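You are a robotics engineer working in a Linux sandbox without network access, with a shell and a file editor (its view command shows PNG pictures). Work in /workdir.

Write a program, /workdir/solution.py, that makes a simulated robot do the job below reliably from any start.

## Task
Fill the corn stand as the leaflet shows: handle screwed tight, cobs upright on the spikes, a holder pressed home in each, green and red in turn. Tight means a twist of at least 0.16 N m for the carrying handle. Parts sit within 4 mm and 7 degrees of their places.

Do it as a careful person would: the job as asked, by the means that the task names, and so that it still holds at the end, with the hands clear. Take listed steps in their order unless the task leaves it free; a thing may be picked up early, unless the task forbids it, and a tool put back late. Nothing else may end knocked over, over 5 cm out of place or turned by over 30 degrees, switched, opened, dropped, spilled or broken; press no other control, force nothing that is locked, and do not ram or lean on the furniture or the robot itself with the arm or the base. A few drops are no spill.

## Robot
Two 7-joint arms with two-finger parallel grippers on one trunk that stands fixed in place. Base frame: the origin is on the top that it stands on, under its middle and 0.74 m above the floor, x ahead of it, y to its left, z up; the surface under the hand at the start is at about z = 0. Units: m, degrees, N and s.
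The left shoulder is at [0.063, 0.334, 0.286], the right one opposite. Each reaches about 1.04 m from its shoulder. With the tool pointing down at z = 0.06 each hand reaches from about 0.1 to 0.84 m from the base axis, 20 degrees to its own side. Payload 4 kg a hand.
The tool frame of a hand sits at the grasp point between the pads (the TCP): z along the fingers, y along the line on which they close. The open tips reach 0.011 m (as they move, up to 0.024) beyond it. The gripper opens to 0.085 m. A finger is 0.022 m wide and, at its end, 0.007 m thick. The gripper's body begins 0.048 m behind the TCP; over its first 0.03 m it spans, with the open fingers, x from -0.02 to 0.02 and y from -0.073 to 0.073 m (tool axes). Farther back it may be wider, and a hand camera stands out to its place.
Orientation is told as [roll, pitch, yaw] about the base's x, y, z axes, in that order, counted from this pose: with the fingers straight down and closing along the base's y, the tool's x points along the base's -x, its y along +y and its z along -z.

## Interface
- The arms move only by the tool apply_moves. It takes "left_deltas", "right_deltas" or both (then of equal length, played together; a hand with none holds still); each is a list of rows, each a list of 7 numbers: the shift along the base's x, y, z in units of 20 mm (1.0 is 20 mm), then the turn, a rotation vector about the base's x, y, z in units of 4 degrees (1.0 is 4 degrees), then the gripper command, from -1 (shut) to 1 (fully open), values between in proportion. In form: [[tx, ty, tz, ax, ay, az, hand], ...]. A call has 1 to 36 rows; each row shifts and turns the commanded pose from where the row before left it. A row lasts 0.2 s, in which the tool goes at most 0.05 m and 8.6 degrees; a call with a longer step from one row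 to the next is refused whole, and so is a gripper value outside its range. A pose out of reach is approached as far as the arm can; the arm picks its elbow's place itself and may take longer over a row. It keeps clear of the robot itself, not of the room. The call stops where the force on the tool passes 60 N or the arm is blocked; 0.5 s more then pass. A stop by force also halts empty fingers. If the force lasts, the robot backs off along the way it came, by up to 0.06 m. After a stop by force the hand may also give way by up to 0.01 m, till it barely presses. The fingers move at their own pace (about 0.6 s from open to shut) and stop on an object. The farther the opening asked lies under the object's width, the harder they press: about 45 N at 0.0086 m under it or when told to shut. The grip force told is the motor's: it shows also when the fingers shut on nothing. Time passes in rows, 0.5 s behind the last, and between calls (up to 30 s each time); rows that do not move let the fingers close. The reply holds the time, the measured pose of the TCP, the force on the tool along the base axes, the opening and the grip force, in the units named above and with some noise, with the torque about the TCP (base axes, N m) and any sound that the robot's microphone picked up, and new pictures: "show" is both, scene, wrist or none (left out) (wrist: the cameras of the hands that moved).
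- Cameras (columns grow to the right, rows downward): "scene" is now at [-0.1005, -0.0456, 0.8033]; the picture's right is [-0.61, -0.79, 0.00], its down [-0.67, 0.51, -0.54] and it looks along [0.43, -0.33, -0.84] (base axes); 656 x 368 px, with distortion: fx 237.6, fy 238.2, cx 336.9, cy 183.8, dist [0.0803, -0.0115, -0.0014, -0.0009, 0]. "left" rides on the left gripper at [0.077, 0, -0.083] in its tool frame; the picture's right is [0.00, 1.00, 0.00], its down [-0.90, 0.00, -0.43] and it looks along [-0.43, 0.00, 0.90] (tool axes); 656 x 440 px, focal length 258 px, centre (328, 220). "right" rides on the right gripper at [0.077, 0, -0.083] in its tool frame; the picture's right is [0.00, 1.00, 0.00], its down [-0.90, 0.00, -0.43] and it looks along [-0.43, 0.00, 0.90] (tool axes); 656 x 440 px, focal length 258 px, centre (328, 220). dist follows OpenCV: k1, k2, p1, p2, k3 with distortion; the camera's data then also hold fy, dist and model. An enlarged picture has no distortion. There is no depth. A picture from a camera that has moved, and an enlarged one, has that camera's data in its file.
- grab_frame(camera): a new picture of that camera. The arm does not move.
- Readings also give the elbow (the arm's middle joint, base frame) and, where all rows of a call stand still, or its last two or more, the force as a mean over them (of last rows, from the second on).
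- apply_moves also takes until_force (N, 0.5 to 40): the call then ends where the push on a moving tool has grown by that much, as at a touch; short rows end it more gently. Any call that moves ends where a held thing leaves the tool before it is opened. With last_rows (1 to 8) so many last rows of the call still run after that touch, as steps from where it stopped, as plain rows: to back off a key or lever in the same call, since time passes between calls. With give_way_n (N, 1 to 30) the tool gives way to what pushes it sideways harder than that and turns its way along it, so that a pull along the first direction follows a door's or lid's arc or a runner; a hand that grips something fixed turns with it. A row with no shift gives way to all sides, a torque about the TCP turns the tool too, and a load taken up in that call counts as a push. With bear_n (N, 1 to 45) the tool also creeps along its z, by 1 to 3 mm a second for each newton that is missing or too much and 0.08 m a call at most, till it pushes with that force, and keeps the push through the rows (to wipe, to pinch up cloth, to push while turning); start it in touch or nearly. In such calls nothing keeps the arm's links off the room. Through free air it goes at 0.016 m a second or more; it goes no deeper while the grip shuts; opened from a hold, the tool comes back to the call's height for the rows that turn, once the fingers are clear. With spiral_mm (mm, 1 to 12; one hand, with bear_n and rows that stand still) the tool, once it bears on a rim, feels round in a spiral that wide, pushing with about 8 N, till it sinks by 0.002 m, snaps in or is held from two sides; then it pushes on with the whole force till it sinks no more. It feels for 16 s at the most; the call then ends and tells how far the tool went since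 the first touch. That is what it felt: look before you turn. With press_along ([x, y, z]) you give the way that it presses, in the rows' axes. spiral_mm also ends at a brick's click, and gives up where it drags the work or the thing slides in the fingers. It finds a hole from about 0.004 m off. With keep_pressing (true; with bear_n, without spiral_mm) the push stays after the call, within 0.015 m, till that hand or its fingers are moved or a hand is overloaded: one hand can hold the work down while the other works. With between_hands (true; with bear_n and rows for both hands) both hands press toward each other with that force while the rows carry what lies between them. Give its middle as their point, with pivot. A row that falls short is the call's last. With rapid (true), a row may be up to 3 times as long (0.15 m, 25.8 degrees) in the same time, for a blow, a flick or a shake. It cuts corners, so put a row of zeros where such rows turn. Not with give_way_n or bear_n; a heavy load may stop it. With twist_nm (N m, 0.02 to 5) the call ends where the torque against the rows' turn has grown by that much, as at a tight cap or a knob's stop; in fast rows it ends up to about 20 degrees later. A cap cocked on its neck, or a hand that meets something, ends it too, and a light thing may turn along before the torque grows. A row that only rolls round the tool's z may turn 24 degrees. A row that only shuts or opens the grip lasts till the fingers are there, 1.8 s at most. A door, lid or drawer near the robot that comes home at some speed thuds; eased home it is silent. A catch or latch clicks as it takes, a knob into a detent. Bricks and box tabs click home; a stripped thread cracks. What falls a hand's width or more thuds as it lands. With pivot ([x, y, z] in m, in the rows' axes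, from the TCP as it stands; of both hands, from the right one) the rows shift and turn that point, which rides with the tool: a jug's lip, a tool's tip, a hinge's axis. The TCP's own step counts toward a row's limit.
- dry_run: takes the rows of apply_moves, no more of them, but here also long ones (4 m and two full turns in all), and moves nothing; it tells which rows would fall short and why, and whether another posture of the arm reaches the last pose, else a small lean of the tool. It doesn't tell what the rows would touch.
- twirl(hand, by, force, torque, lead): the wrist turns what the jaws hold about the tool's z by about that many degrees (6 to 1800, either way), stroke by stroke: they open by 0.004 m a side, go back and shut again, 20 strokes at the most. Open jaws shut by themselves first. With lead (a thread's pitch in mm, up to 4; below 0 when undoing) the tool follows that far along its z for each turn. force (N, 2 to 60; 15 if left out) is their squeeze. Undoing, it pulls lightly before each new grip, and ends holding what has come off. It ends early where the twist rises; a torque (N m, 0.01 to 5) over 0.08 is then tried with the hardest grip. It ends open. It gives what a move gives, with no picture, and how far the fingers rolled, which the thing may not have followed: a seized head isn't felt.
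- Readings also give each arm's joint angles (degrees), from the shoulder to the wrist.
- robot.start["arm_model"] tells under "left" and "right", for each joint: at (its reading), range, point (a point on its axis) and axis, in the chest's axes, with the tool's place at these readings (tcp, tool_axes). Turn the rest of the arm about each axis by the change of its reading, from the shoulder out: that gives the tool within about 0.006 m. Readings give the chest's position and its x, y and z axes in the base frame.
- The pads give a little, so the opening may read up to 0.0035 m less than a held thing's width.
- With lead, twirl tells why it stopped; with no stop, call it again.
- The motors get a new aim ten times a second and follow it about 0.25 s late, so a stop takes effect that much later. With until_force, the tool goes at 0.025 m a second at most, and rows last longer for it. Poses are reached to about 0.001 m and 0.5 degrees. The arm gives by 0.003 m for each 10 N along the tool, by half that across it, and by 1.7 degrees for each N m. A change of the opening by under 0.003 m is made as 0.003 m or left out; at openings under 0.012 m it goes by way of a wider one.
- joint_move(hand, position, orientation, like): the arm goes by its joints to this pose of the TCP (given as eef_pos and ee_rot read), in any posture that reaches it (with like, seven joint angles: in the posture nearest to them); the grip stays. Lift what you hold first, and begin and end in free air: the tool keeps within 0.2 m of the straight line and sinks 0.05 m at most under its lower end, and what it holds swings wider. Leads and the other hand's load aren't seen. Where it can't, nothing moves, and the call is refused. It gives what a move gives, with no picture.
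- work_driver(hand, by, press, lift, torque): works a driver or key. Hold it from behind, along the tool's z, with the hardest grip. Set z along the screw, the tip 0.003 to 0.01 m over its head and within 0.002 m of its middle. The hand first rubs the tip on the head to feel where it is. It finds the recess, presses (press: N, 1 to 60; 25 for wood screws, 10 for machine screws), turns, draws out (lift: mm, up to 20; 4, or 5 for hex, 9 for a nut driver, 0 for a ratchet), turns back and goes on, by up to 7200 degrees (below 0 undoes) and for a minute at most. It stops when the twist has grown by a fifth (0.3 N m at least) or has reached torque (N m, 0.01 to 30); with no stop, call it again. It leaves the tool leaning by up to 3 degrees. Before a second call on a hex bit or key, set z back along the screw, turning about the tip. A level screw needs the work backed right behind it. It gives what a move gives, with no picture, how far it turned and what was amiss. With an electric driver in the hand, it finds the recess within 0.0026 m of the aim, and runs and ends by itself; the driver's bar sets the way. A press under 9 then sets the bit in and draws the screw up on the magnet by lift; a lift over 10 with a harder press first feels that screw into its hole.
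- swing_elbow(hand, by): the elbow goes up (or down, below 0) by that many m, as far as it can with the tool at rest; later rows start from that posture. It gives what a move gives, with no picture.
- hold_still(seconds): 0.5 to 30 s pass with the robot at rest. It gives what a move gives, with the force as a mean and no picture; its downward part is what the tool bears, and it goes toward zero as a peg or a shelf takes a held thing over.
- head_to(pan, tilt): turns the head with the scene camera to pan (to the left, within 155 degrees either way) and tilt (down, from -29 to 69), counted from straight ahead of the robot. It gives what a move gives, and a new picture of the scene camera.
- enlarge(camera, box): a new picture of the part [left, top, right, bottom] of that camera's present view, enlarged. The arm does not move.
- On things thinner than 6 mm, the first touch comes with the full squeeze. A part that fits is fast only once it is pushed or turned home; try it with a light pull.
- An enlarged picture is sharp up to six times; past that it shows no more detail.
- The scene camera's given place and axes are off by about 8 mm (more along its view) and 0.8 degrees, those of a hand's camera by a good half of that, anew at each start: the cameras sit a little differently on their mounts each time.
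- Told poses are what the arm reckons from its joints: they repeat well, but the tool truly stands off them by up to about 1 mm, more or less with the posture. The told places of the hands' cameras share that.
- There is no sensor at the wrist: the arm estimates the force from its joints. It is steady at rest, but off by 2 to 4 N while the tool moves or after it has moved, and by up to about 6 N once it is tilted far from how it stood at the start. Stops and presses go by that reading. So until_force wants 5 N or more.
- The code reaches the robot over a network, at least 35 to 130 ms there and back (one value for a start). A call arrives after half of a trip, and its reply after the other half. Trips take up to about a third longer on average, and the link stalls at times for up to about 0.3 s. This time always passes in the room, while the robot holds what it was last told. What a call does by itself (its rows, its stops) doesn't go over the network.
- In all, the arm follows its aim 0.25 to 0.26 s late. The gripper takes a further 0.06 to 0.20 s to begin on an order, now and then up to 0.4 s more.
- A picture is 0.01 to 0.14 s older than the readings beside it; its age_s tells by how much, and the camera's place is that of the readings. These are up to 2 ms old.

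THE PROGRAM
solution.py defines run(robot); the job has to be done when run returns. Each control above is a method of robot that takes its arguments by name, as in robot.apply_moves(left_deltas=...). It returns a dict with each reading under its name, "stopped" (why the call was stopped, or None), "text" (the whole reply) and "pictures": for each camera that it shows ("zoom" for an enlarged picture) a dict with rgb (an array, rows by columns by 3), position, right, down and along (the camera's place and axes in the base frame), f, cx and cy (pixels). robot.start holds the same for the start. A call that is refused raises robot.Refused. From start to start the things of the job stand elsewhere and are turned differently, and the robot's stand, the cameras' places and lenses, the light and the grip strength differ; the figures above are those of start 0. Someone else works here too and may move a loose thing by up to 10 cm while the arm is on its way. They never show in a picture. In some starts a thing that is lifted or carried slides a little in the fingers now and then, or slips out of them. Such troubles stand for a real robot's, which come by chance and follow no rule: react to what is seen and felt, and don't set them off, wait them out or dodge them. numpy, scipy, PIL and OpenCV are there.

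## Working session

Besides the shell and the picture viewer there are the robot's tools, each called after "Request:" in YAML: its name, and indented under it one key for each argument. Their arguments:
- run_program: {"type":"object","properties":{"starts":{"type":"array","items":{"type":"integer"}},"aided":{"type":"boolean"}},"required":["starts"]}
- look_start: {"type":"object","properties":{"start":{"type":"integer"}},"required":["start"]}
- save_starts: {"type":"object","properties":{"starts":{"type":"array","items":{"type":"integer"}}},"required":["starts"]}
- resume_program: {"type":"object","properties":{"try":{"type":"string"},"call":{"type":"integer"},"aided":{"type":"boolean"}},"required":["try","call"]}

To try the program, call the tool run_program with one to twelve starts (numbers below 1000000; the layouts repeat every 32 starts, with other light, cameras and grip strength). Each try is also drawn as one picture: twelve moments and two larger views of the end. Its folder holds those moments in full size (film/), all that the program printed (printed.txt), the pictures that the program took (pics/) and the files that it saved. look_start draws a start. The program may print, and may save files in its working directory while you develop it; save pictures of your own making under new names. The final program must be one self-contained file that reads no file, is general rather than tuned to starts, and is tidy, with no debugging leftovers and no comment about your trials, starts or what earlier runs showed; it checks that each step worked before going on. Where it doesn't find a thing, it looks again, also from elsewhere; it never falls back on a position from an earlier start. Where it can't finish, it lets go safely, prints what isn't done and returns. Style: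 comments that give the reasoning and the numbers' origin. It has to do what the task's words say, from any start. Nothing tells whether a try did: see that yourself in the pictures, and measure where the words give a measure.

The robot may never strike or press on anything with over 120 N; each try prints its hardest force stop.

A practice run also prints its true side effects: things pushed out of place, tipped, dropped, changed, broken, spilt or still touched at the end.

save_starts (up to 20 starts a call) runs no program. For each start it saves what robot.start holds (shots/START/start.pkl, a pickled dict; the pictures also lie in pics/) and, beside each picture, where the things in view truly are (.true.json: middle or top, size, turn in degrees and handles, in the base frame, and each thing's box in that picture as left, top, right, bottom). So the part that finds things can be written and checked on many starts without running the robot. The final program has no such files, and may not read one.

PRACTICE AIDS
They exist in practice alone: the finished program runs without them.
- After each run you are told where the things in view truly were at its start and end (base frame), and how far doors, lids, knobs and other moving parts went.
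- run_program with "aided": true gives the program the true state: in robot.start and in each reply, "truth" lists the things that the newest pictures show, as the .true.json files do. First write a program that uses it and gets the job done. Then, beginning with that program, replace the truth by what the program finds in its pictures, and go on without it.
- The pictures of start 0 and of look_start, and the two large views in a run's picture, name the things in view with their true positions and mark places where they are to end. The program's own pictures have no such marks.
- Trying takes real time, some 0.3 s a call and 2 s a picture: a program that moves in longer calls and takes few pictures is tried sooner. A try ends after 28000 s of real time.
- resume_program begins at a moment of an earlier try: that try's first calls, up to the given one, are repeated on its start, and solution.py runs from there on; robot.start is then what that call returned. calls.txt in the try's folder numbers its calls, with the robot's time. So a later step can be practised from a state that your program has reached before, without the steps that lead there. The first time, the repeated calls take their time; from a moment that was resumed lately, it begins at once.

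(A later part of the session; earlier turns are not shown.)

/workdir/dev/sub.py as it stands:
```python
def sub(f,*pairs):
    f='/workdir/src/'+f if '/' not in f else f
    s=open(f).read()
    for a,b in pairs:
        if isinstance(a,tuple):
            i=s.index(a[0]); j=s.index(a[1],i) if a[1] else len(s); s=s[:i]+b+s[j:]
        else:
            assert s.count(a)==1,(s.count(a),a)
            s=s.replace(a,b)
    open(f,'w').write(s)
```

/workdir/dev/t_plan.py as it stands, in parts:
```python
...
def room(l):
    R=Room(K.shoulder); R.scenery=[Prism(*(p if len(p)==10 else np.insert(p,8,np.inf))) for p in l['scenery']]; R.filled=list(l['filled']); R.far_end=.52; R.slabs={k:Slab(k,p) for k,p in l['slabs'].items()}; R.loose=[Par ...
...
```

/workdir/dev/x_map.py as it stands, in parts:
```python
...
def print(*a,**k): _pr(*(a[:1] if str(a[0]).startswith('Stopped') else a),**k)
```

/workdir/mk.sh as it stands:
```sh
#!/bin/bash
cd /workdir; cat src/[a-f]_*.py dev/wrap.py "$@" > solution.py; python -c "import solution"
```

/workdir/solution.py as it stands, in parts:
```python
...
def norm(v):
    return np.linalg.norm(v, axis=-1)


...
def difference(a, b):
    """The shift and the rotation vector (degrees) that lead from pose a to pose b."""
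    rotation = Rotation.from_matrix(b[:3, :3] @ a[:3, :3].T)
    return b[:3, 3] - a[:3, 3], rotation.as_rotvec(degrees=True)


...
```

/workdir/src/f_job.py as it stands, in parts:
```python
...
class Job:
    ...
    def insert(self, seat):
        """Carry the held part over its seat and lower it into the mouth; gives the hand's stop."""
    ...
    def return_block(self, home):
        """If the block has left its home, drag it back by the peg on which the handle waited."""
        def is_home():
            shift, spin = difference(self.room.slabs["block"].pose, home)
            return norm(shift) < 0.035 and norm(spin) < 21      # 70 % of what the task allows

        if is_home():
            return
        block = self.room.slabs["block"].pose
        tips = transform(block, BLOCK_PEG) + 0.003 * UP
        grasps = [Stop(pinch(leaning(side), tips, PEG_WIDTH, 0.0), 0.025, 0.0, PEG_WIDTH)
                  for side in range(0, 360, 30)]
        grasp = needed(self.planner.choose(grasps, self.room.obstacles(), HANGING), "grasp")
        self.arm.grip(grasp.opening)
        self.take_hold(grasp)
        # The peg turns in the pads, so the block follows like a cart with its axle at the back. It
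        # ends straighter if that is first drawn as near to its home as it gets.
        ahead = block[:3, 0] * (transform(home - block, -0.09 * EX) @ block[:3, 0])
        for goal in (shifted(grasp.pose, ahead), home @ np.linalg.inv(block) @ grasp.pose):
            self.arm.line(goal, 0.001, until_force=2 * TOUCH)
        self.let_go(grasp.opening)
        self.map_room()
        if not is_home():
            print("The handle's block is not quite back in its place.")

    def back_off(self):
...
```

```bash
cd /workdir && python - <<'E'
import sys; sys.path.insert(0,'dev')
from sub import sub
sub('f_job.py',
('''        def is_home():
            shift, spin = difference(self.room.slabs["block"].pose, home)
            return norm(shift) < 0.035 and norm(spin) < 21      # 70 % of what the task allows

        if is_home():
            return
''','''        def astray():
            shift, spin = difference(self.room.slabs["block"].pose, home)
            return max(norm(shift) / 0.05, norm(spin) / 30)     # as a share of what the task allows

        if astray() < 0.5:
            return
'''),
('''        if not is_home():
            print("The handle's block is not quite back in its place.")
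''','''        if astray() > 1:
            print("Not done: the handle's block is not back in its place.")
'''))
E
cat src/[a-f]_*.py > solution.py; awk 'length>100' solution.py | wc -l; python -m pyflakes solution.py 2>&1 | head; cat src/c_camera.py; cat dev/wrap.py | head -70
```

```text
0
python3.13: No module named pyflakes
# ---------------------------------------------------------------------------------------------
# Pictures
# ---------------------------------------------------------------------------------------------
CELL = 0.003        # the top within the arm's reach, as a grid of points
GROUND = np.moveaxis(np.mgrid[-0.1:0.9:CELL, -1.3:0.45:CELL, 0:1], 0, -1)[:, :, 0]


def ramp(values, zero_at, one_at):
    return np.clip((values - zero_at) / (one_at - zero_at), 0, 1)


def sample(image, pixels):
    """The image between its pixels, not-a-number outside it; pixels is (rows, columns, 2)."""
    return cv2.remap(image, pixels.astype(np.float32), None, cv2.INTER_LINEAR,
                     borderValue=(np.nan,) * 3)


def paint(canvas, outlines, value=1):
    """Fill the hull of each two outlines in a row: the silhouette of the body they bound."""
    for pair in zip(outlines, outlines[1:]):
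        corners = np.clip(np.vstack(pair), -1e4, 1e4).round().astype(np.int32)
        cv2.fillConvexPoly(canvas, cv2.convexHull(corners), value)
    return canvas


class Camera:
    """What is learnt about the hand camera at each start."""

    def __init__(self):
        self.mount = np.eye(4)      # from its told pose to its true one
        self.gains = np.ones(3)     # these undo its colour cast

    def balance(self, views):
        """Set the gains by the bare top, which fills most of the views round the arm's base."""
        patch = GROUND[20:230:3, 130:330:3]     # x from 0 to 0.6, y from -0.9 to -0.3
        logs = np.log([sample(view.raw, view.project(patch)) for view in views])
        cast = np.nanmedian((logs - logs[..., 1:2]).reshape(-1, 3), axis=0)
        self.gains = np.exp([0.19, 0.0, -0.29] - cast)      # its wood, beside white paper
        for view in views:
            view.forget()


class View:
    """A picture of the hand camera, with the tool's pose and opening at that time."""

    def __init__(self, camera, picture, tool, opening):
        self.camera, self.tool, self.opening = camera, tool, opening
        # The offset keeps the grain of black areas out of the colour ratios.
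        self.raw = cv2.GaussianBlur(np.float32(picture["rgb"]), (0, 0), 0.6) + 8
        self.size = self.raw.shape[:2]
        self.focal = picture["f"]
        self.centre = np.array([picture["cx"], picture["cy"]]) - 0.5    # in array indices
        axes = np.transpose([picture["right"], picture["down"], picture["along"]])
        self.told = make_pose(Rotation.from_matrix(axes).as_matrix(), picture["position"])

    @property
    def pose(self):
        return self.told @ self.camera.mount

    @property
    def eye(self):
        return self.pose[:3, 3]

    def project(self, points):
        local = (points - self.eye) @ self.pose[:3, :3]
        return self.centre + self.focal * local[..., :2] / np.maximum(local[..., 2:], 0.005)

    def rays(self, pixels):
        flat = (np.asarray(pixels) - self.centre) / self.focal
        return unit(flat @ self.pose[:3, :2].T + self.pose[:3, 2])

    def on_level(self, pixels, z):
        rays = self.rays(pixels)
        return self.eye + rays * ((z - self.eye[2]) / np.minimum(rays[..., 2:], -1e-3))

    def scale(self, point):
        """Pixels to the metre at a point."""
        return self.focal / np.maximum((point - self.eye) @ self.pose[:3, 2], 0.02)

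    def mask(self, surfaces, grow):
        """The pixels within so many pixels of the silhouettes of these surfaces."""
        canvas = np.ones(self.size, np.uint8)
        for surface in surfaces:
            paint(canvas, self.project(surface), 0)
        return cv2.distanceTransform(canvas, cv2.DIST_L2, 3) <= grow

    @cached_property
    def colour(self):
        """The picture without its colour cast, not-a-number where the hand is in the way."""
        solids = [transform(self.tool, solid_points(solid, 1.0)).reshape(2, -1, 3)
                  for solid in hand_solids(self.opening)[:13]]
        # Till its mount is known, the camera may see the fingers 5 degrees off.
        slack = 0.09 if np.array_equal(self.camera.mount, np.eye(4)) else 0.004
        colour = self.raw * np.float32(self.camera.gains)
        colour[self.mask(solids, slack * self.focal)] = np.nan
        return colour

    @cached_property
    def looks(self):
        """How much each pixel looks like each thing, 0 to 1.

        Hue and saturation are: table 33 and 0.4, block and knob 36 and 0.65, kernels 45 and
        0.7, core 45 and 0.35, paper and walls under 0.25. Glare changes the hue little.
        """
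        red, green, blue = np.moveaxis(self.colour, 2, 0)
        saturation = 1 - blue / red
        hue = 60 * (green - blue) / np.maximum(red - blue, 1)
        hue = np.where(self.raw[..., 0] > 245, np.minimum(hue, 50), hue)    # red burns out first
        timber = ramp(hue, 22, 28) * ramp(hue, 43, 39) * ramp(saturation, 0.22, 0.32)
        light = green / np.median(np.append(green[timber > 0.5], 120))
        chroma = light * (red - blue) / green
        corn = ramp(hue, 38, 43) * ramp(hue, 62, 54) * ramp(saturation, 0.12, 0.3)
        # Steel is paler than wood and lighter than the plate; from afar, it is 6 pixels wide.
        thin = [cv2.morphologyEx(np.nan_to_num(np.log(image)), cv2.MORPH_TOPHAT, np.ones((11, 11)))
                for image in (blue / red, blue / 255)]
        looks = {
            "shaft": ramp(3 * thin[0] + thin[1], 0.2, 1.0) * ramp(saturation, 0.55, 0.35),
            "knob": timber * ramp(saturation, 0.4, 0.55),
            "red": ramp((red - green - np.abs(green - blue)) / (red + green), 0.05, 0.33),
            "green": ramp((green - np.maximum(red, blue)) / (red + green), -0.03, 0.22),
            "cob": corn * ramp(chroma, 0.15, 0.35),
            "timber": timber,
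            "pale": ramp(saturation, 0.75, 0.15),
            "dark": -np.log(light),
            "stand": ramp(np.log(light), 0.2, -1.2) * ramp(saturation, 0.75, 0.35),
            "tray": ramp(saturation, 0.08, -0.1) * ramp(light, 0.4, 0.6),
            "leaflet": ramp(saturation, 0.45, 0.1) * ramp(light, 0.4, 1.4),
        }
        # For edges of whatever colours; where clutter could pass for them, they have to be clean.
        looks["any"] = looks["clean"] = np.log(self.colour) / 0.25
        return {kind: np.float32(image) for kind, image in looks.items()}

    def forget(self):
        """Drop what was worked out with the camera's earlier data."""
        for name in ("colour", "looks"):
            vars(self).pop(name, None)


def outline(view, surface, count=72):
    """Evenly spaced points on a surface's silhouette, and its outward normals in the picture."""
    pixels = view.project(surface)
    origin, zoom = pixels.min(axis=(0, 1)), 400 / np.ptp(pixels, axis=(0, 1)).max()
    canvas = paint(np.zeros((401, 401), np.uint8), (pixels - origin) * zoom)
    contour = cv2.findContours(canvas, cv2.RETR_EXTERNAL, cv2.CHAIN_APPROX_NONE)[0][0][:, 0]
    picks = np.linspace(0, len(contour), count, endpoint=False).astype(int)
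    along = (np.roll(contour, -5, axis=0) - np.roll(contour, 5, axis=0))[picks]
    edge = contour[picks] / zoom + origin
    nearest = norm(edge[:, None] - pixels.reshape(-1, 2)).argmin(axis=1)
    ranges = norm(surface.reshape(-1, 3)[nearest] - view.eye)
    return view.eye + ranges[:, None] * view.rays(edge), unit(along[:, ::-1] * [-1.0, 1.0])


def edges(view, thing):
    """The edges to look for, as (look, surface, the step in that look that is usual there)."""
    def circle(radius, centre, axis):
        return rings([(radius, 0.0)] * 2, centre, axis, 72)

    if thing.kind == "stand":
        inside = circle(RIM_INSIDE, thing.middle + FORMS["stand"].height * UP, UP)
        return [("dark", thing.surface(), 0.8), ("dark", inside, 0.8)]
    if thing.kind == "cob" and thing.axis @ unit(view.eye - thing.top) > 0.45:
        return [("cob", thing.surface(), 0.8),
                ("pale", circle(CORE_RADIUS, thing.top, thing.axis), 0.25),
                ("dark", circle(0.0022, thing.top - 0.004 * thing.axis, thing.axis), 0.4)]
    if thing.kind == "handle" and norm(view.eye - thing.top) < 0.13:
        # In the fingers, the knob would outweigh the foot, whose side mirrors the plate under it.
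        return [("any", thing.surface()[1:3], 0.8), ("any", thing.surface()[4:], 0.8)]
    if thing.kind == "handle" and not thing.upright:
        # Collar, shaft and knob count alike: the long shaft alone tells neither height nor slope.
        return [("clean", piece, 0.8) for piece in np.split(thing.surface(), [2, 4])]
    # Steel mirrors what is round it, the block is wood on wood, and the tray pales in bright light.
    looks = {"handle": ["clean"], "block": ["any"], "tray": ["tray", "any"]}
    return [(look, thing.surface(), 0.8) for look in looks.get(thing.kind, [thing.kind])]


def contrast(view, thing, motions, reach):
    """How well the edges match after each small motion (shift, spin about the middle).

    The picture is compared at reach inside and outside the edges. Hidden edges do not count,
    as long as a third shows. One strong edge can't make up for a missing one.
    """
    total = np.zeros(len(motions))
    if np.isnan(sample(view.raw, view.project(thing.middle)[None, None])).all():
        return total
    marks = edges(view, thing)
    for look, surface, usual in marks:
        points, normals = outline(view, surface)
        flow = motions[:, None, :3] + np.cross(motions[:, None, 3:], points - thing.middle)
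        pixels = view.project(points + flow)
        across = normals * max(reach * view.scale(thing.middle), 1.5)
        image = view.looks[look]
        step = sample(image, pixels - across) - sample(image, pixels + across)
        if step.ndim == 3:
            step = np.tanh(norm(step))
        if look == "clean":
            # Grain and clutter change along an outline as much as across it; a real edge doesn't.
            along = across[:, ::-1] * [-1.0, 1.0]
            drift = sample(image, pixels + across - along) - sample(image, pixels + across + along)
            step -= np.tanh(norm(drift)) / 2
        shown = np.maximum(np.isfinite(step).sum(axis=1), len(points) / 3)
        total += np.tanh(np.nansum(step, axis=1) / shown / usual) / len(marks)
    return total


def fit(views, thing, span, shifts=(EX, EY), spins=(), finest=0.0001, pivot=None):
    """Slide and turn a thing by up to span till its edges match the views best, coarse to fine."""
    lever = thing.middle - (thing.middle if pivot is None else pivot)
    size = norm(thing.surface() - thing.middle + lever).max()
    basis = [(*shift, 0, 0, 0) for shift in shifts]
    basis += [(*np.cross(spin, lever) / size, *spin / size) for spin in spins]
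    steps = 3 if len(basis) < 5 else 2
    grid = np.array(list(itertools.product(range(-steps, steps + 1), repeat=len(basis))))
    step = span / steps
    while True:
        motions = step * grid @ basis
        scores = np.mean([contrast(view, thing, motions, max(step, 0.0005)) for view in views], 0)
        # Of motions that match equally well, take the smallest.
        best = np.argmax(scores - 0.0005 * norm(grid))
        motion = turn_about(thing.middle, cv2.Rodrigues(motions[best, 3:])[0], motions[best, :3])
        thing = replace(thing.moved(motion), match=scores[best])
        step /= 2
        if step < finest:
            return thing


def best_fit(views, guesses, span, propped=False):
    """Fit all guesses roughly and the best few of them finely.

    They keep their heights and slopes, unless they may be propped up and match clearly better so.
    """
    def refined(thing, span, finest):
        spins = () if getattr(thing, "upright", thing.kind == "stand") else (UP,)
        return fit(views, thing, span, spins=spins, finest=finest)

    rough = ranked(refined(guess, span, span / 7) for guess in guesses)[:3]
    level = ranked(refined(thing, span / 3, 0.0001) for thing in rough)[0]
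    if not propped:
        return level
    free = ranked(fit(views, part, 0.8 * span, (EX, EY, UP), square_to(part.axis), 0.0002)
                  for part in (*rough[1:], *level.either_way()))[0]
    return free if free.match > max(level.match, 0.5) + 0.05 else level


def ranked(things):
    return sorted(things, key=lambda thing: -thing.match)


def mosaic(views, look, points):
    """The median of a look over the views that show each point of a grid."""
    layers = np.sort([sample(view.looks[look], view.project(points)) for view in views], axis=0)
    shown = np.isfinite(layers).sum(axis=0, keepdims=True)
    middle = np.take_along_axis(layers, np.concatenate([(shown - 1) // 2, shown // 2]), axis=0)
    return np.nan_to_num(middle.mean(axis=0))




# ======================= development wrapper =======================
import pickle, sys, time, traceback, copy
np.set_printoptions(precision=4, suppress=True, linewidth=200)
_run = run
_L = []; _M = []; _F = []; _D = [0]; _J = []
def _fmt(x):
    if isinstance(x, Part): return '%s(%s %s m%.2f)' % (x.kind, (x.foot*1000).round(1), x.axis.round(3), x.match)
    if isinstance(x, Slab): return '%s(%s %.1f m%.2f)' % (x.kind, (x.middle[:2]*1000).round(1), bearing(x.pose[:3, 0]), x.match)
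    if isinstance(x, Stop): return 'Stop(%s z%s cam%.0f op%.0f c%.1f)' % ((x.pose[:3, 3]*1000).round(1), x.pose[:3, 2].round(2), bearing(x.pose[:3, 0]), x.opening*1000, x.cost)
    if isinstance(x, View): return 'view'
    if callable(x): return getattr(x, '__name__', '?')
    if isinstance(x, np.ndarray): return str((x[:3, 3]*1000).round(1)) if x.shape == (4, 4) else str(x) if x.size < 8 else '[..]'
    if isinstance(x, float): return '%.4f' % x
    if isinstance(x, list): return '[%d]' % len(x)
    return str(x)
def _log(*a):
    _F[0].write('%6.0f %s%s\n' % (_J[0].arm.reading.get('t', 0) if _J else 0, ' '*_D[0], ' '.join(map(_fmt, a)))); _F[0].flush()
def _trace(name):
    f = getattr(Job, name)
    def g(self, *a, **k):
        big = name in _BIG
        if big: _log('>'+name, *a)
        _D[0] += 1
        try: r = f(self, *a, **k)
        except Exception as e:
            _D[0] -= 1; _log('!'+name, repr(e)[:200]); raise
        _D[0] -= 1
        arm = self.arm; extra = []
        if name in ('lower', 'press', 'rise', 'screw_tight'): extra = ['at', arm.pose, 'F', arm.force.round(0), 'op %.1f' % (arm.opening*1000)]
        if name in ('measure_held', 'pick'): extra = ['held', self.held]
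        if name in ('inspect_stand', 'calibrate_camera'): extra = [self.room.stand]
        if name == 'calibrate_camera': extra += [self.camera.mount]
        _log(name, *(() if big else a), '->', r, *extra)
        if name == 'map_room':
            for x in [*self.room.slabs.values(), *self.room.loose]: _log('     ', x)
        return r
    g.__name__ = name
    setattr(Job, name, g)
_BIG = ('fill', 'shift', 'insert', 'map_room', 'back_off', 'pick', 'fetch')
for _n in (*_BIG, 'lower', 'press', 'rise', 'calibrate_camera', 'inspect_stand', 'review', 'look_again', 'measure_held', 'locate_seat', 'screw_tight', 'put_down', 'travel', 'stand_in_place', 'examine', 'roll_free', 'free_holders'):
    if hasattr(Job, _n): _trace(_n)
_fit = fit
def fit(views, thing, *a, **k):
    r = _fit(views, thing, *a, **k); c = sys._getframe(1).f_code.co_name
    if hasattr(Job, c): _log('fit', c, r, 'd', ((r.middle-thing.middle)*1000).round(1))
    return r
class _Robot:
    def __init__(s, r): s.r = r; s.n = 0
    def __getattr__(s, k):
        f = getattr(s.r, k)
        if k in ('start', 'Refused'): return f
        def g(*a, **kw):
            s.n += 1
            if k == 'joint_move':
                A = _J[0].arm; q0 = A.joints; t0 = A.reading['t']; like = np.array(kw['like'])
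                try: r = f(*a, **kw)
                except Exception:
                    s.n -= 1; _M.append((q0, like, None, 0, 0)); _log('JM refused', q0.round(0), like.round(0)); raise
                q1 = np.array(r['right_joint angles']); e = norm(np.array(r['right_eef_pos'])-kw['position']); _M.append((q0, like, q1, r['t']-t0, e))
                if np.abs(q1-like).max() > 12 or e > .003: _log('JM odd', q0.round(0), like.round(0), q1.round(0), 'dt %.1f e %.1f' % (r['t']-t0, e*1000))
            else: r = f(*a, **kw)
            if r.get('stopped') and 'as much as' not in r['stopped']: _log('STOP', k, r['stopped'][:150])
            snd = [l for l in r['text'].splitlines() if 'sound' in l.lower() or 'heard' in l.lower()]
            if snd: _log('SOUND', snd[0], kw.get('bear_n', ''))
            if k == 'twirl' or 'spiral_mm' in kw: _log(k, ' | '.join(r['text'].splitlines()[-4:]))
            if k in ('grab_frame', 'enlarge'):
                J = _J[0]; fr = sys._getframe(1); st = []
                while fr: st.append(fr.f_code.co_name); fr = fr.f_back
```

```bash
cd /workdir && cp -r src dev/src_bak_e && ./mk.sh
```

```text
(no output)
```

Request:
run_program:
  starts: [3032,3033,3034,3035,3036,3037,3038,3039,3026,3030]
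  aided: true

```text
start 3032: the program ran to its end; ended at 1371 s after 602 calls; force stops 0; side effects: none; picture: runs/051_start3032/film.png
truly, at the start (base frame, m): corn stand middle [0.273, -0.369, 0.02], turned -90.0 degrees; corn cob middle [0.219, -0.048, 0.038], turned -87.0 degrees; corn cob middle [0.223, -0.116, 0.038], turned -47.0 degrees; corn cob middle [0.226, -0.184, 0.038], turned -7.0 degrees; corn cob middle [0.301, -0.044, 0.038], turned 33.0 degrees; corn cob middle [0.308, -0.18, 0.038], turned 73.0 degrees; corn cob middle [0.383, -0.04, 0.038], turned 113.0 degrees; corn cob middle [0.386, -0.108, 0.038], turned 153.0 degrees; corn cob middle [0.39, -0.176, 0.038], turned -167.0 degrees; carrying handle middle [0.38, -0.605, 0.101], turned 85.0 degrees; green corn holder middle [0.114, -0.66, 0.01], turned -136.0 degrees; green corn holder middle [0.428, -0.42, 0.01], turned 164.0 degrees; green corn holder middle [0.137, -0.733, 0.01], turned 142.0 degrees; green corn holder middle [0.476, -0.622, 0.01], turned -35.0 degrees; red corn holder middle [0.453, -0.298, 0.01], turned -151.0 degrees; red corn holder middle [0.489, -0.375, 0.01], turned -7.0 degrees
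truly, at the end (base frame, m): corn stand middle [0.272, -0.369, 0.02], turned -90.0 degrees; corn cob middle [0.271, -0.291, 0.042], turned -82.0 degrees; corn cob middle [0.35, -0.367, 0.042], turned -135.0 degrees; corn cob middle [0.328, -0.424, 0.042], turned -68.0 degrees; corn cob middle [0.272, -0.446, 0.042], turned -87.0 degrees; corn cob middle [0.327, -0.314, 0.042], turned 28.0 degrees; corn cob middle [0.216, -0.314, 0.042], turned 92.0 degrees; corn cob middle [0.217, -0.424, 0.042], turned 148.0 degrees; corn cob middle [0.193, -0.369, 0.042], turned 168.0 degrees; carrying handle middle [0.272, -0.369, 0.093], turned 146.0 degrees; green corn holder middle [0.35, -0.367, 0.085], turned 32.0 degrees; green corn holder middle [0.271, -0.291, 0.085], turned 100.0 degrees; green corn holder middle [0.193, -0.369, 0.085], turned -131.0 degrees; green corn holder middle [0.272, -0.446, 0.085], turned -149.0 degrees; red corn holder middle [0.217, -0.424, 0.085], turned -124.0 degrees; red corn holder middle [0.327, -0.314, 0.085], turned 78.0 degrees
Trouble: the red part slipped out of the fingers
Done: the handle is tight, and all cobs and holders show in their places.
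t 1371 cpu 102 pics 93

start 3033: the program ran to its end; ended at 1356 s after 586 calls; force stops 0; side effects: none; picture: runs/051_start3033/film.png
truly, at the start (base frame, m): corn stand middle [0.363, -0.569, 0.02], turned 177.0 degrees; corn cob middle [0.243, -0.25, 0.038], turned -92.0 degrees; corn cob middle [0.24, -0.318, 0.038], turned -52.0 degrees; corn cob middle [0.238, -0.386, 0.038], turned -12.0 degrees; corn cob middle [0.325, -0.253, 0.038], turned 28.0 degrees; corn cob middle [0.32, -0.389, 0.038], turned 68.0 degrees; corn cob middle [0.407, -0.257, 0.038], turned 108.0 degrees; corn cob middle [0.404, -0.325, 0.038], turned 148.0 degrees; corn cob middle [0.402, -0.393, 0.038], turned -172.0 degrees; carrying handle middle [0.37, -0.81, 0.101], turned 90.0 degrees; green corn holder middle [0.366, -0.701, 0.01], turned 63.0 degrees; green corn holder middle [0.215, -0.817, 0.01], turned -155.0 degrees; green corn holder middle [0.472, -0.752, 0.01], turned -36.0 degrees; green corn holder middle [0.103, -0.902, 0.01], turned -132.0 degrees; red corn holder middle [0.42, -0.778, 0.01], turned 109.0 degrees; red corn holder middle [0.362, -0.984, 0.01], turned -76.0 degrees
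truly, at the end (base frame, m): corn stand middle [0.363, -0.569, 0.02], turned 177.0 degrees; corn cob middle [0.369, -0.491, 0.042], turned -27.0 degrees; corn cob middle [0.286, -0.565, 0.042], turned 135.0 degrees; corn cob middle [0.312, -0.512, 0.042], turned -129.0 degrees; corn cob middle [0.442, -0.573, 0.042], turned 53.0 degrees; corn cob middle [0.422, -0.517, 0.042], turned 103.0 degrees; corn cob middle [0.416, -0.627, 0.042], turned 63.0 degrees; corn cob middle [0.359, -0.648, 0.042], turned 144.0 degrees; corn cob middle [0.305, -0.622, 0.042], turned 143.0 degrees; carrying handle middle [0.363, -0.569, 0.093], turned 78.0 degrees; green corn holder middle [0.286, -0.565, 0.085], turned -119.0 degrees; green corn holder middle [0.359, -0.648, 0.085], turned -121.0 degrees; green corn holder middle [0.369, -0.491, 0.085], turned 41.0 degrees; green corn holder middle [0.442, -0.573, 0.085], turned 62.0 degrees; red corn holder middle [0.305, -0.622, 0.085], turned -140.0 degrees; red corn holder middle [0.422, -0.517, 0.085], turned 69.0 degrees
Trouble: the cob part slipped out of the fingers
Done: the handle is tight, and all cobs and holders show in their places.
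t 1356 cpu 160 pics 97

start 3034: the program ran to its end; ended at 1245 s after 560 calls; force stops 0; side effects: none; picture: runs/051_start3034/film.png
truly, at the start (base frame, m): corn stand middle [0.31, -0.37, 0.02], turned -90.0 degrees; corn cob middle [0.281, -0.04, 0.038], turned -93.0 degrees; corn cob middle [0.278, -0.108, 0.038], turned -53.0 degrees; corn cob middle [0.274, -0.176, 0.038], turned -13.0 degrees; corn cob middle [0.363, -0.044, 0.038], turned 27.0 degrees; corn cob middle [0.356, -0.18, 0.038], turned 67.0 degrees; corn cob middle [0.445, -0.048, 0.038], turned 107.0 degrees; corn cob middle [0.441, -0.116, 0.038], turned 147.0 degrees; corn cob middle [0.438, -0.184, 0.038], turned -173.0 degrees; carrying handle middle [0.37, -0.61, 0.101], turned 90.0 degrees; green corn holder middle [0.436, -0.58, 0.01], turned 109.0 degrees; green corn holder middle [0.114, -0.422, 0.01], turned 176.0 degrees; green corn holder middle [0.508, -0.634, 0.01], turned 153.0 degrees; green corn holder middle [0.465, -0.494, 0.01], turned -49.0 degrees; red corn holder middle [0.16, -0.534, 0.01], turned -27.0 degrees; red corn holder middle [0.06, -0.506, 0.01], turned 135.0 degrees
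truly, at the end (base frame, m): corn stand middle [0.31, -0.37, 0.02], turned -90.0 degrees; corn cob middle [0.231, -0.37, 0.042], turned 32.0 degrees; corn cob middle [0.309, -0.449, 0.042], turned -149.0 degrees; corn cob middle [0.365, -0.426, 0.042], turned -103.0 degrees; corn cob middle [0.388, -0.37, 0.042], turned -25.0 degrees; corn cob middle [0.365, -0.314, 0.042], turned 67.0 degrees; corn cob middle [0.254, -0.315, 0.042], turned 42.0 degrees; corn cob middle [0.254, -0.425, 0.042], turned -178.0 degrees; corn cob middle [0.309, -0.291, 0.042], turned -133.0 degrees; carrying handle middle [0.31, -0.37, 0.093], turned 157.0 degrees; green corn holder middle [0.309, -0.291, 0.085], turned 61.0 degrees; green corn holder middle [0.388, -0.37, 0.085], turned -71.0 degrees; green corn holder middle [0.309, -0.449, 0.085], turned -97.0 degrees; green corn holder middle [0.231, -0.37, 0.085], turned -96.0 degrees; red corn holder middle [0.365, -0.314, 0.085], turned 58.0 degrees; red corn holder middle [0.254, -0.425, 0.085], turned -1.0 degrees
Trouble: the red part slipped out of the fingers
Trouble: the red part slipped out of the fingers
Done: the handle is tight, and all cobs and holders show in their places.
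t 1245 cpu 97 pics 93

start 3035: the program ran to its end; ended at 1184 s after 547 calls; force stops 0; side effects: none; picture: runs/051_start3035/film.png
truly, at the start (base frame, m): corn stand middle [0.328, -0.585, 0.02], turned -91.0 degrees; corn cob middle [0.199, -0.253, 0.038], turned -89.0 degrees; corn cob middle [0.201, -0.321, 0.038], turned -49.0 degrees; corn cob middle [0.203, -0.389, 0.038], turned -9.0 degrees; corn cob middle [0.281, -0.251, 0.038], turned 31.0 degrees; corn cob middle [0.285, -0.387, 0.038], turned 71.0 degrees; corn cob middle [0.363, -0.248, 0.038], turned 111.0 degrees; corn cob middle [0.365, -0.316, 0.038], turned 151.0 degrees; corn cob middle [0.367, -0.384, 0.038], turned -169.0 degrees; carrying handle middle [0.37, -0.81, 0.101], turned 90.0 degrees; green corn holder middle [0.185, -0.775, 0.01], turned 113.0 degrees; green corn holder middle [0.305, -0.962, 0.01], turned 4.0 degrees; green corn holder middle [0.454, -0.853, 0.01], turned -94.0 degrees; green corn holder middle [0.438, -0.778, 0.01], turned 154.0 degrees; red corn holder middle [0.475, -0.528, 0.01], turned 52.0 degrees; red corn holder middle [0.357, -0.967, 0.01], turned 133.0 degrees
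truly, at the end (base frame, m): corn stand middle [0.328, -0.585, 0.02], turned -91.0 degrees; corn cob middle [0.385, -0.53, 0.042], turned -124.0 degrees; corn cob middle [0.383, -0.642, 0.042], turned 57.0 degrees; corn cob middle [0.407, -0.586, 0.042], turned -24.0 degrees; corn cob middle [0.331, -0.507, 0.042], turned 91.0 degrees; corn cob middle [0.327, -0.664, 0.042], turned 102.0 degrees; corn cob middle [0.25, -0.584, 0.042], turned 107.0 degrees; corn cob middle [0.273, -0.64, 0.042], turned 152.0 degrees; corn cob middle [0.275, -0.529, 0.042], turned 147.0 degrees; carrying handle middle [0.328, -0.585, 0.093], turned 112.0 degrees; green corn holder middle [0.25, -0.584, 0.085], turned -115.0 degrees; green corn holder middle [0.407, -0.586, 0.085], turned -70.0 degrees; green corn holder middle [0.331, -0.507, 0.085], turned 40.0 degrees; green corn holder middle [0.327, -0.664, 0.085], turned -138.0 degrees; red corn holder middle [0.273, -0.64, 0.085], turned -122.0 degrees; red corn holder middle [0.275, -0.529, 0.085], turned -130.0 degrees
Done: the handle is tight, and all cobs and holders show in their places.
t 1184 cpu 99 pics 90

start 3036: the program ran to its end; ended at 1165 s after 524 calls; force stops 0; side effects: none; picture: runs/051_start3036/film.png
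truly, at the start (base frame, m): corn stand middle [0.31, -0.57, 0.02], turned -90.0 degrees; corn cob middle [0.226, -0.25, 0.038], turned -93.0 degrees; corn cob middle [0.222, -0.318, 0.038], turned -53.0 degrees; corn cob middle [0.219, -0.385, 0.038], turned -13.0 degrees; corn cob middle [0.308, -0.254, 0.038], turned 27.0 degrees; corn cob middle [0.301, -0.389, 0.038], turned 67.0 degrees; corn cob middle [0.39, -0.258, 0.038], turned 107.0 degrees; corn cob middle [0.386, -0.326, 0.038], turned 147.0 degrees; corn cob middle [0.383, -0.393, 0.038], turned -173.0 degrees; carrying handle middle [0.37, -0.81, 0.101], turned 90.0 degrees; green corn holder middle [0.477, -0.503, 0.01], turned 0.0 degrees; green corn holder middle [0.473, -0.63, 0.01], turned -117.0 degrees; green corn holder middle [0.459, -0.783, 0.01], turned 82.0 degrees; green corn holder middle [0.111, -0.875, 0.01], turned -131.0 degrees; red corn holder middle [0.186, -0.904, 0.01], turned -64.0 degrees; red corn holder middle [0.116, -0.705, 0.01], turned -177.0 degrees
truly, at the end (base frame, m): corn stand middle [0.311, -0.57, 0.02], turned -90.0 degrees; corn cob middle [0.366, -0.515, 0.042], turned -127.0 degrees; corn cob middle [0.366, -0.625, 0.042], turned -23.0 degrees; corn cob middle [0.389, -0.57, 0.042], turned -28.0 degrees; corn cob middle [0.255, -0.625, 0.042], turned 42.0 degrees; corn cob middle [0.311, -0.649, 0.042], turned 77.0 degrees; corn cob middle [0.233, -0.571, 0.042], turned 102.0 degrees; corn cob middle [0.311, -0.491, 0.042], turned 97.0 degrees; corn cob middle [0.256, -0.515, 0.042], turned 127.0 degrees; carrying handle middle [0.311, -0.57, 0.093], turned 63.0 degrees; green corn holder middle [0.311, -0.649, 0.085], turned -138.0 degrees; green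 corn holder middle [0.311, -0.491, 0.085], turned 60.0 degrees; green corn holder middle [0.389, -0.57, 0.085], turned 58.0 degrees; green corn holder middle [0.233, -0.571, 0.085], turned -129.0 degrees; red corn holder middle [0.366, -0.625, 0.085], turned -122.0 degrees; red corn holder middle [0.255, -0.625, 0.085], turned -161.0 degrees
Done: the handle is tight, and all cobs and holders show in their places.
t 1165 cpu 98 pics 83

start 3037: the program ran to its end; ended at 1246 s after 543 calls; force stops 0; side effects: none; picture: runs/051_start3037/film.png
truly, at the start (base frame, m): corn stand middle [0.285, -0.377, 0.02], turned 87.0 degrees; corn cob middle [0.163, -0.064, 0.038], turned -90.0 degrees; corn cob middle [0.163, -0.132, 0.038], turned -50.0 degrees; corn cob middle [0.164, -0.2, 0.038], turned -10.0 degrees; corn cob middle [0.245, -0.064, 0.038], turned 30.0 degrees; corn cob middle [0.246, -0.2, 0.038], turned 70.0 degrees; corn cob middle [0.327, -0.064, 0.038], turned 110.0 degrees; corn cob middle [0.327, -0.132, 0.038], turned 150.0 degrees; corn cob middle [0.328, -0.2, 0.038], turned -170.0 degrees; carrying handle middle [0.37, -0.61, 0.101], turned 90.0 degrees; green corn holder middle [0.479, -0.552, 0.01], turned 75.0 degrees; green corn holder middle [0.289, -0.811, 0.01], turned -123.0 degrees; green corn holder middle [0.477, -0.498, 0.01], turned -111.0 degrees; green corn holder middle [0.058, -0.499, 0.01], turned 175.0 degrees; red corn holder middle [0.16, -0.647, 0.01], turned 7.0 degrees; red corn holder middle [0.282, -0.757, 0.01], turned -116.0 degrees
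truly, at the end (base frame, m): corn stand middle [0.285, -0.377, 0.02], turned 87.0 degrees; corn cob middle [0.343, -0.323, 0.042], turned -135.0 degrees; corn cob middle [0.337, -0.435, 0.042], turned -75.0 degrees; corn cob middle [0.362, -0.38, 0.042], turned 15.0 degrees; corn cob middle [0.288, -0.298, 0.042], turned -55.0 degrees; corn cob middle [0.281, -0.455, 0.042], turned 41.0 degrees; corn cob middle [0.227, -0.43, 0.042], turned 91.0 degrees; corn cob middle [0.232, -0.319, 0.042], turned 131.0 degrees; corn cob middle [0.206, -0.373, 0.042], turned 165.0 degrees; carrying handle middle [0.285, -0.377, 0.093], turned 152.0 degrees; green corn holder middle [0.362, -0.38, 0.085], turned -67.0 degrees; green corn holder middle [0.288, -0.298, 0.085], turned 81.0 degrees; green corn holder middle [0.206, -0.373, 0.085], turned -98.0 degrees; green corn holder middle [0.281, -0.455, 0.085], turned -80.0 degrees; red corn holder middle [0.227, -0.429, 0.085], turned -125.0 degrees; red corn holder middle [0.343, -0.323, 0.085], turned 52.0 degrees
Done: the handle is tight, and all cobs and holders show in their places.
t 1246 cpu 93 pics 86

start 3038: the program ran to its end; ended at 1198 s after 523 calls; force stops 0; side effects: none; picture: runs/051_start3038/film.png
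truly, at the start (base frame, m): corn stand middle [0.31, -0.37, 0.02], turned -90.0 degrees; corn cob middle [0.278, -0.055, 0.038], turned -87.0 degrees; corn cob middle [0.282, -0.123, 0.038], turned -47.0 degrees; corn cob middle [0.286, -0.191, 0.038], turned -7.0 degrees; corn cob middle [0.36, -0.05, 0.038], turned 33.0 degrees; corn cob middle [0.367, -0.186, 0.038], turned 73.0 degrees; corn cob middle [0.442, -0.046, 0.038], turned 113.0 degrees; corn cob middle [0.445, -0.114, 0.038], turned 153.0 degrees; corn cob middle [0.449, -0.182, 0.038], turned -167.0 degrees; carrying handle middle [0.37, -0.61, 0.101], turned 90.0 degrees; green corn holder middle [0.042, -0.489, 0.01], turned 172.0 degrees; green corn holder middle [0.458, -0.587, 0.01], turned 66.0 degrees; green corn holder middle [0.463, -0.733, 0.01], turned -116.0 degrees; red corn holder middle [0.256, -0.633, 0.033], turned 54.0 degrees; red corn holder middle [0.391, -0.505, 0.01], turned -121.0 degrees; red corn holder middle [0.082, -0.685, 0.01], turned 175.0 degrees
truly, at the end (base frame, m): corn stand middle [0.31, -0.371, 0.02], turned -90.0 degrees; corn cob middle [0.232, -0.371, 0.042], turned 38.0 degrees; corn cob middle [0.388, -0.372, 0.042], turned -142.0 degrees; corn cob middle [0.365, -0.427, 0.042], turned -82.0 degrees; corn cob middle [0.31, -0.449, 0.042], turned -22.0 degrees; corn cob middle [0.366, -0.316, 0.042], turned 74.0 degrees; corn cob middle [0.254, -0.426, 0.042], turned 108.0 degrees; corn cob middle [0.255, -0.315, 0.042], turned 103.0 degrees; corn cob middle [0.311, -0.292, 0.042], turned 108.0 degrees; carrying handle middle [0.31, -0.371, 0.093], turned 91.0 degrees; green corn holder middle [0.311, -0.292, 0.085], turned 91.0 degrees; green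 corn holder middle [0.232, -0.371, 0.085], turned -110.0 degrees; green corn holder middle [0.388, -0.372, 0.085], turned -72.0 degrees; green corn holder middle [0.31, -0.449, 0.085], turned -72.0 degrees; red corn holder middle [0.254, -0.426, 0.085], turned -102.0 degrees; red corn holder middle [0.366, -0.316, 0.085], turned 53.0 degrees
Done: the handle is tight, and all cobs and holders show in their places.
t 1197 cpu 109 pics 79

start 3039: the program ran to its end; ended at 1372 s after 606 calls; force stops 0; side effects: none; picture: runs/051_start3039/film.png
truly, at the start (base frame, m): corn stand middle [0.253, -0.382, 0.02], turned -5.0 degrees; corn cob middle [0.238, -0.045, 0.038], turned -96.0 degrees; corn cob middle [0.232, -0.113, 0.038], turned -56.0 degrees; corn cob middle [0.225, -0.181, 0.038], turned -16.0 degrees; corn cob middle [0.32, -0.054, 0.038], turned 24.0 degrees; corn cob middle [0.306, -0.189, 0.038], turned 64.0 degrees; corn cob middle [0.402, -0.062, 0.038], turned 104.0 degrees; corn cob middle [0.395, -0.13, 0.038], turned 144.0 degrees; corn cob middle [0.388, -0.197, 0.038], turned -176.0 degrees; carrying handle middle [0.37, -0.61, 0.101], turned 90.0 degrees; green corn holder middle [0.146, -0.672, 0.01], turned -114.0 degrees; green corn holder middle [0.533, -0.634, 0.01], turned 165.0 degrees; green corn holder middle [0.456, -0.445, 0.01], turned 107.0 degrees; green corn holder middle [0.204, -0.774, 0.01], turned -50.0 degrees; red corn holder middle [0.421, -0.628, 0.01], turned 112.0 degrees; red corn holder middle [0.415, -0.346, 0.01], turned -69.0 degrees
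truly, at the end (base frame, m): corn stand middle [0.254, -0.382, 0.02], turned -5.0 degrees; corn cob middle [0.261, -0.305, 0.042], turned 174.0 degrees; corn cob middle [0.305, -0.442, 0.042], turned -153.0 degrees; corn cob middle [0.332, -0.39, 0.042], turned -36.0 degrees; corn cob middle [0.248, -0.461, 0.042], turned 49.0 degrees; corn cob middle [0.314, -0.332, 0.042], turned 3.0 degrees; corn cob middle [0.204, -0.322, 0.042], turned 99.0 degrees; corn cob middle [0.193, -0.433, 0.042], turned 79.0 degrees; corn cob middle [0.177, -0.375, 0.042], turned 174.0 degrees; carrying handle middle [0.254, -0.382, 0.093], turned 87.0 degrees; green corn holder middle [0.177, -0.375, 0.085], turned 61.0 degrees; green corn holder middle [0.261, -0.305, 0.085], turned 100.0 degrees; green corn holder middle [0.248, -0.461, 0.085], turned -139.0 degrees; green corn holder middle [0.332, -0.39, 0.085], turned -72.0 degrees; red corn holder middle [0.194, -0.433, 0.085], turned 13.0 degrees; red corn holder middle [0.305, -0.442, 0.085], turned -72.0 degrees
Trouble: the fingers shut on nothing
Trouble: the cob part slipped out of the fingers
Trouble: the red part slipped out of the fingers
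Done: the handle is tight, and all cobs and holders show in their places.
t 1372 cpu 115 pics 112

start 3026: the program ran to its end; ended at 1221 s after 526 calls; force stops 0; side effects: none; picture: runs/051_start3026/film.png
truly, at the start (base frame, m): corn stand middle [0.31, -0.37, 0.02], turned -90.0 degrees; corn cob middle [0.231, -0.059, 0.038], turned -85.0 degrees; corn cob middle [0.237, -0.127, 0.038], turned -45.0 degrees; corn cob middle [0.243, -0.194, 0.038], turned -5.0 degrees; corn cob middle [0.313, -0.052, 0.038], turned 35.0 degrees; corn cob middle [0.324, -0.187, 0.038], turned 75.0 degrees; corn cob middle [0.394, -0.045, 0.038], turned 115.0 degrees; corn cob middle [0.4, -0.113, 0.038], turned 155.0 degrees; corn cob middle [0.406, -0.18, 0.038], turned -165.0 degrees; carrying handle middle [0.37, -0.61, 0.101], turned 90.0 degrees; green corn holder middle [0.473, -0.675, 0.01], turned -45.0 degrees; green corn holder middle [0.125, -0.72, 0.01], turned 135.0 degrees; green corn holder middle [0.464, -0.473, 0.01], turned -98.0 degrees; green corn holder middle [0.074, -0.566, 0.01], turned -147.0 degrees; red corn holder middle [0.277, -0.497, 0.01], turned -38.0 degrees; red corn holder middle [0.267, -0.787, 0.01], turned -79.0 degrees
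truly, at the end (base frame, m): corn stand middle [0.31, -0.37, 0.02], turned -90.0 degrees; corn cob middle [0.233, -0.371, 0.042], turned 57.0 degrees; corn cob middle [0.255, -0.315, 0.042], turned -95.0 degrees; corn cob middle [0.366, -0.426, 0.042], turned 24.0 degrees; corn cob middle [0.366, -0.315, 0.042], turned 35.0 degrees; corn cob middle [0.389, -0.371, 0.042], turned 5.0 degrees; corn cob middle [0.255, -0.426, 0.042], turned 120.0 degrees; corn cob middle [0.311, -0.449, 0.042], turned 90.0 degrees; corn cob middle [0.31, -0.292, 0.042], turned -160.0 degrees; carrying handle middle [0.31, -0.37, 0.093], turned 150.0 degrees; green corn holder middle [0.311, -0.449, 0.085], turned -99.0 degrees; green corn holder middle [0.233, -0.371, 0.085], turned -118.0 degrees; green corn holder middle [0.389, -0.371, 0.085], turned -68.0 degrees; green corn holder middle [0.31, -0.292, 0.085], turned 78.0 degrees; red corn holder middle [0.366, -0.315, 0.085], turned -51.0 degrees; red corn holder middle [0.255, -0.315, 0.085], turned 101.0 degrees
Done: the handle is tight, and all cobs and holders show in their places.
t 1220 cpu 111 pics 80

start 3030: the program ran to its end; ended at 1108 s after 482 calls; force stops 0; side effects: none; picture: runs/051_start3030/film.png
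truly, at the start (base frame, m): corn stand middle [0.31, -0.37, 0.02], turned -90.0 degrees; corn cob middle [0.239, -0.054, 0.038], turned -85.0 degrees; corn cob middle [0.244, -0.122, 0.038], turned -45.0 degrees; corn cob middle [0.25, -0.189, 0.038], turned -5.0 degrees; corn cob middle [0.32, -0.047, 0.038], turned 35.0 degrees; corn cob middle [0.331, -0.183, 0.038], turned 75.0 degrees; corn cob middle [0.402, -0.04, 0.038], turned 115.0 degrees; corn cob middle [0.408, -0.108, 0.038], turned 155.0 degrees; corn cob middle [0.413, -0.176, 0.038], turned -165.0 degrees; carrying handle middle [0.37, -0.61, 0.101], turned 90.0 degrees; green corn holder middle [0.372, -0.753, 0.01], turned -134.0 degrees; green corn holder middle [0.467, -0.337, 0.01], turned -166.0 degrees; red corn holder middle [0.15, -0.65, 0.01], turned -129.0 degrees; red corn holder middle [0.472, -0.466, 0.01], turned 171.0 degrees; red corn holder middle [0.17, -0.739, 0.01], turned 85.0 degrees; red corn holder middle [0.465, -0.538, 0.01], turned -37.0 degrees
truly, at the end (base frame, m): corn stand middle [0.31, -0.37, 0.02], turned -90.0 degrees; corn cob middle [0.233, -0.371, 0.042], turned 55.0 degrees; corn cob middle [0.389, -0.371, 0.042], turned -141.0 degrees; corn cob middle [0.365, -0.426, 0.042], turned -110.0 degrees; corn cob middle [0.31, -0.449, 0.042], turned -21.0 degrees; corn cob middle [0.366, -0.316, 0.042], turned 75.0 degrees; corn cob middle [0.255, -0.426, 0.042], turned 120.0 degrees; corn cob middle [0.256, -0.315, 0.042], turned 105.0 degrees; corn cob middle [0.311, -0.293, 0.042], turned -125.0 degrees; carrying handle middle [0.31, -0.37, 0.093], turned 157.0 degrees; green corn holder middle [0.389, -0.371, 0.085], turned -79.0 degrees; green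 corn holder middle [0.233, -0.371, 0.085], turned -115.0 degrees; green corn holder middle [0.311, -0.293, 0.085], turned 78.0 degrees; green corn holder middle [0.31, -0.449, 0.085], turned -81.0 degrees; red corn holder middle [0.366, -0.316, 0.085], turned 60.0 degrees; red corn holder middle [0.255, -0.426, 0.085], turned -117.0 degrees
Done: the handle is tight, and all cobs and holders show in their places.
t 1108 cpu 85 pics 74
```

```bash
cd /workdir && for r in runs/051_*; do echo $r odd $(grep -c "JM odd" $r/log.txt) ref $(grep -c "JM refused" $r/log.txt) stop $(grep STOP $r/log.txt | grep -vc "twist at") snaps $(grep -c "SOUND.*snap" $r/log.txt) other $(grep SOUND $r/log.txt | grep -vc snap); done; grep -h "STOP" runs/051_*/log.txt | grep -v "twist at" | cut -c8-130 | sed 's/row [0-9]*/row N/; s/^ *//' | sort | uniq -c; grep -h "JM odd" runs/051_*/log.txt | awk '{print $NF}' | sort -n | tail -3; grep -n "shut on nothing" -B9 runs/051_start3039/log.txt | cut -c1-200 | head -14
```

```text
runs/051_start3026 odd 0 ref 3 stop 0 snaps 8 other 0
runs/051_start3030 odd 0 ref 7 stop 0 snaps 8 other 0
runs/051_start3032 odd 3 ref 8 stop 1 snaps 8 other 0
runs/051_start3033 odd 2 ref 3 stop 1 snaps 8 other 1
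runs/051_start3034 odd 2 ref 6 stop 2 snaps 8 other 1
runs/051_start3035 odd 1 ref 2 stop 0 snaps 8 other 0
runs/051_start3036 odd 2 ref 2 stop 0 snaps 8 other 0
runs/051_start3037 odd 1 ref 4 stop 0 snaps 8 other 0
runs/051_start3038 odd 1 ref 3 stop 0 snaps 8 other 0
runs/051_start3039 odd 0 ref 5 stop 2 snaps 8 other 1
      1 STOP apply_moves stopped in row N (right hand): the held thing left the tool; the commanded pose is now the measured on
      5 STOP joint_move stopped (right hand): the held thing left the tool; the commanded pose is now the measured one
22.0
195.0
268.4
132-   353 fill -> None
133-   353 >fill ('cob', 5)
134-   353  >fetch ('cob', 5)
135-   353   >pick cob([ 306.  -189.8    4. ] [0. 0. 1.] m0.86) plan
136-   360    travel Stop([ 307.8 -191.6   63.9] z[-0.24  0.24 -0.94] cam135 op58 c1.6) -> None
137-   360     PIC 109 look_again
138-   360    look_again cob([ 306.  -189.8    4. ] [0. 0. 1.] m0.86) -> cob([ 307.  -188.7    4. ] [0. 0. 1.] m0.83)
139-   361    travel Stop([ 308.8 -190.5   63.9] z[-0.24  0.24 -0.94] cam135 op58 c1.6) -> None
140-   367    lower [ 308.8 -190.5   63.9] -> -0.0000 at [ 309.  -190.6   63.9] F [1. 1. 1.] op 58.1
141:   368   !pick Trouble('the fingers shut on nothing')
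142:   368  !fetch Trouble('the fingers shut on nothing')
143:   368 !fill Trouble('the fingers shut on nothing')
```

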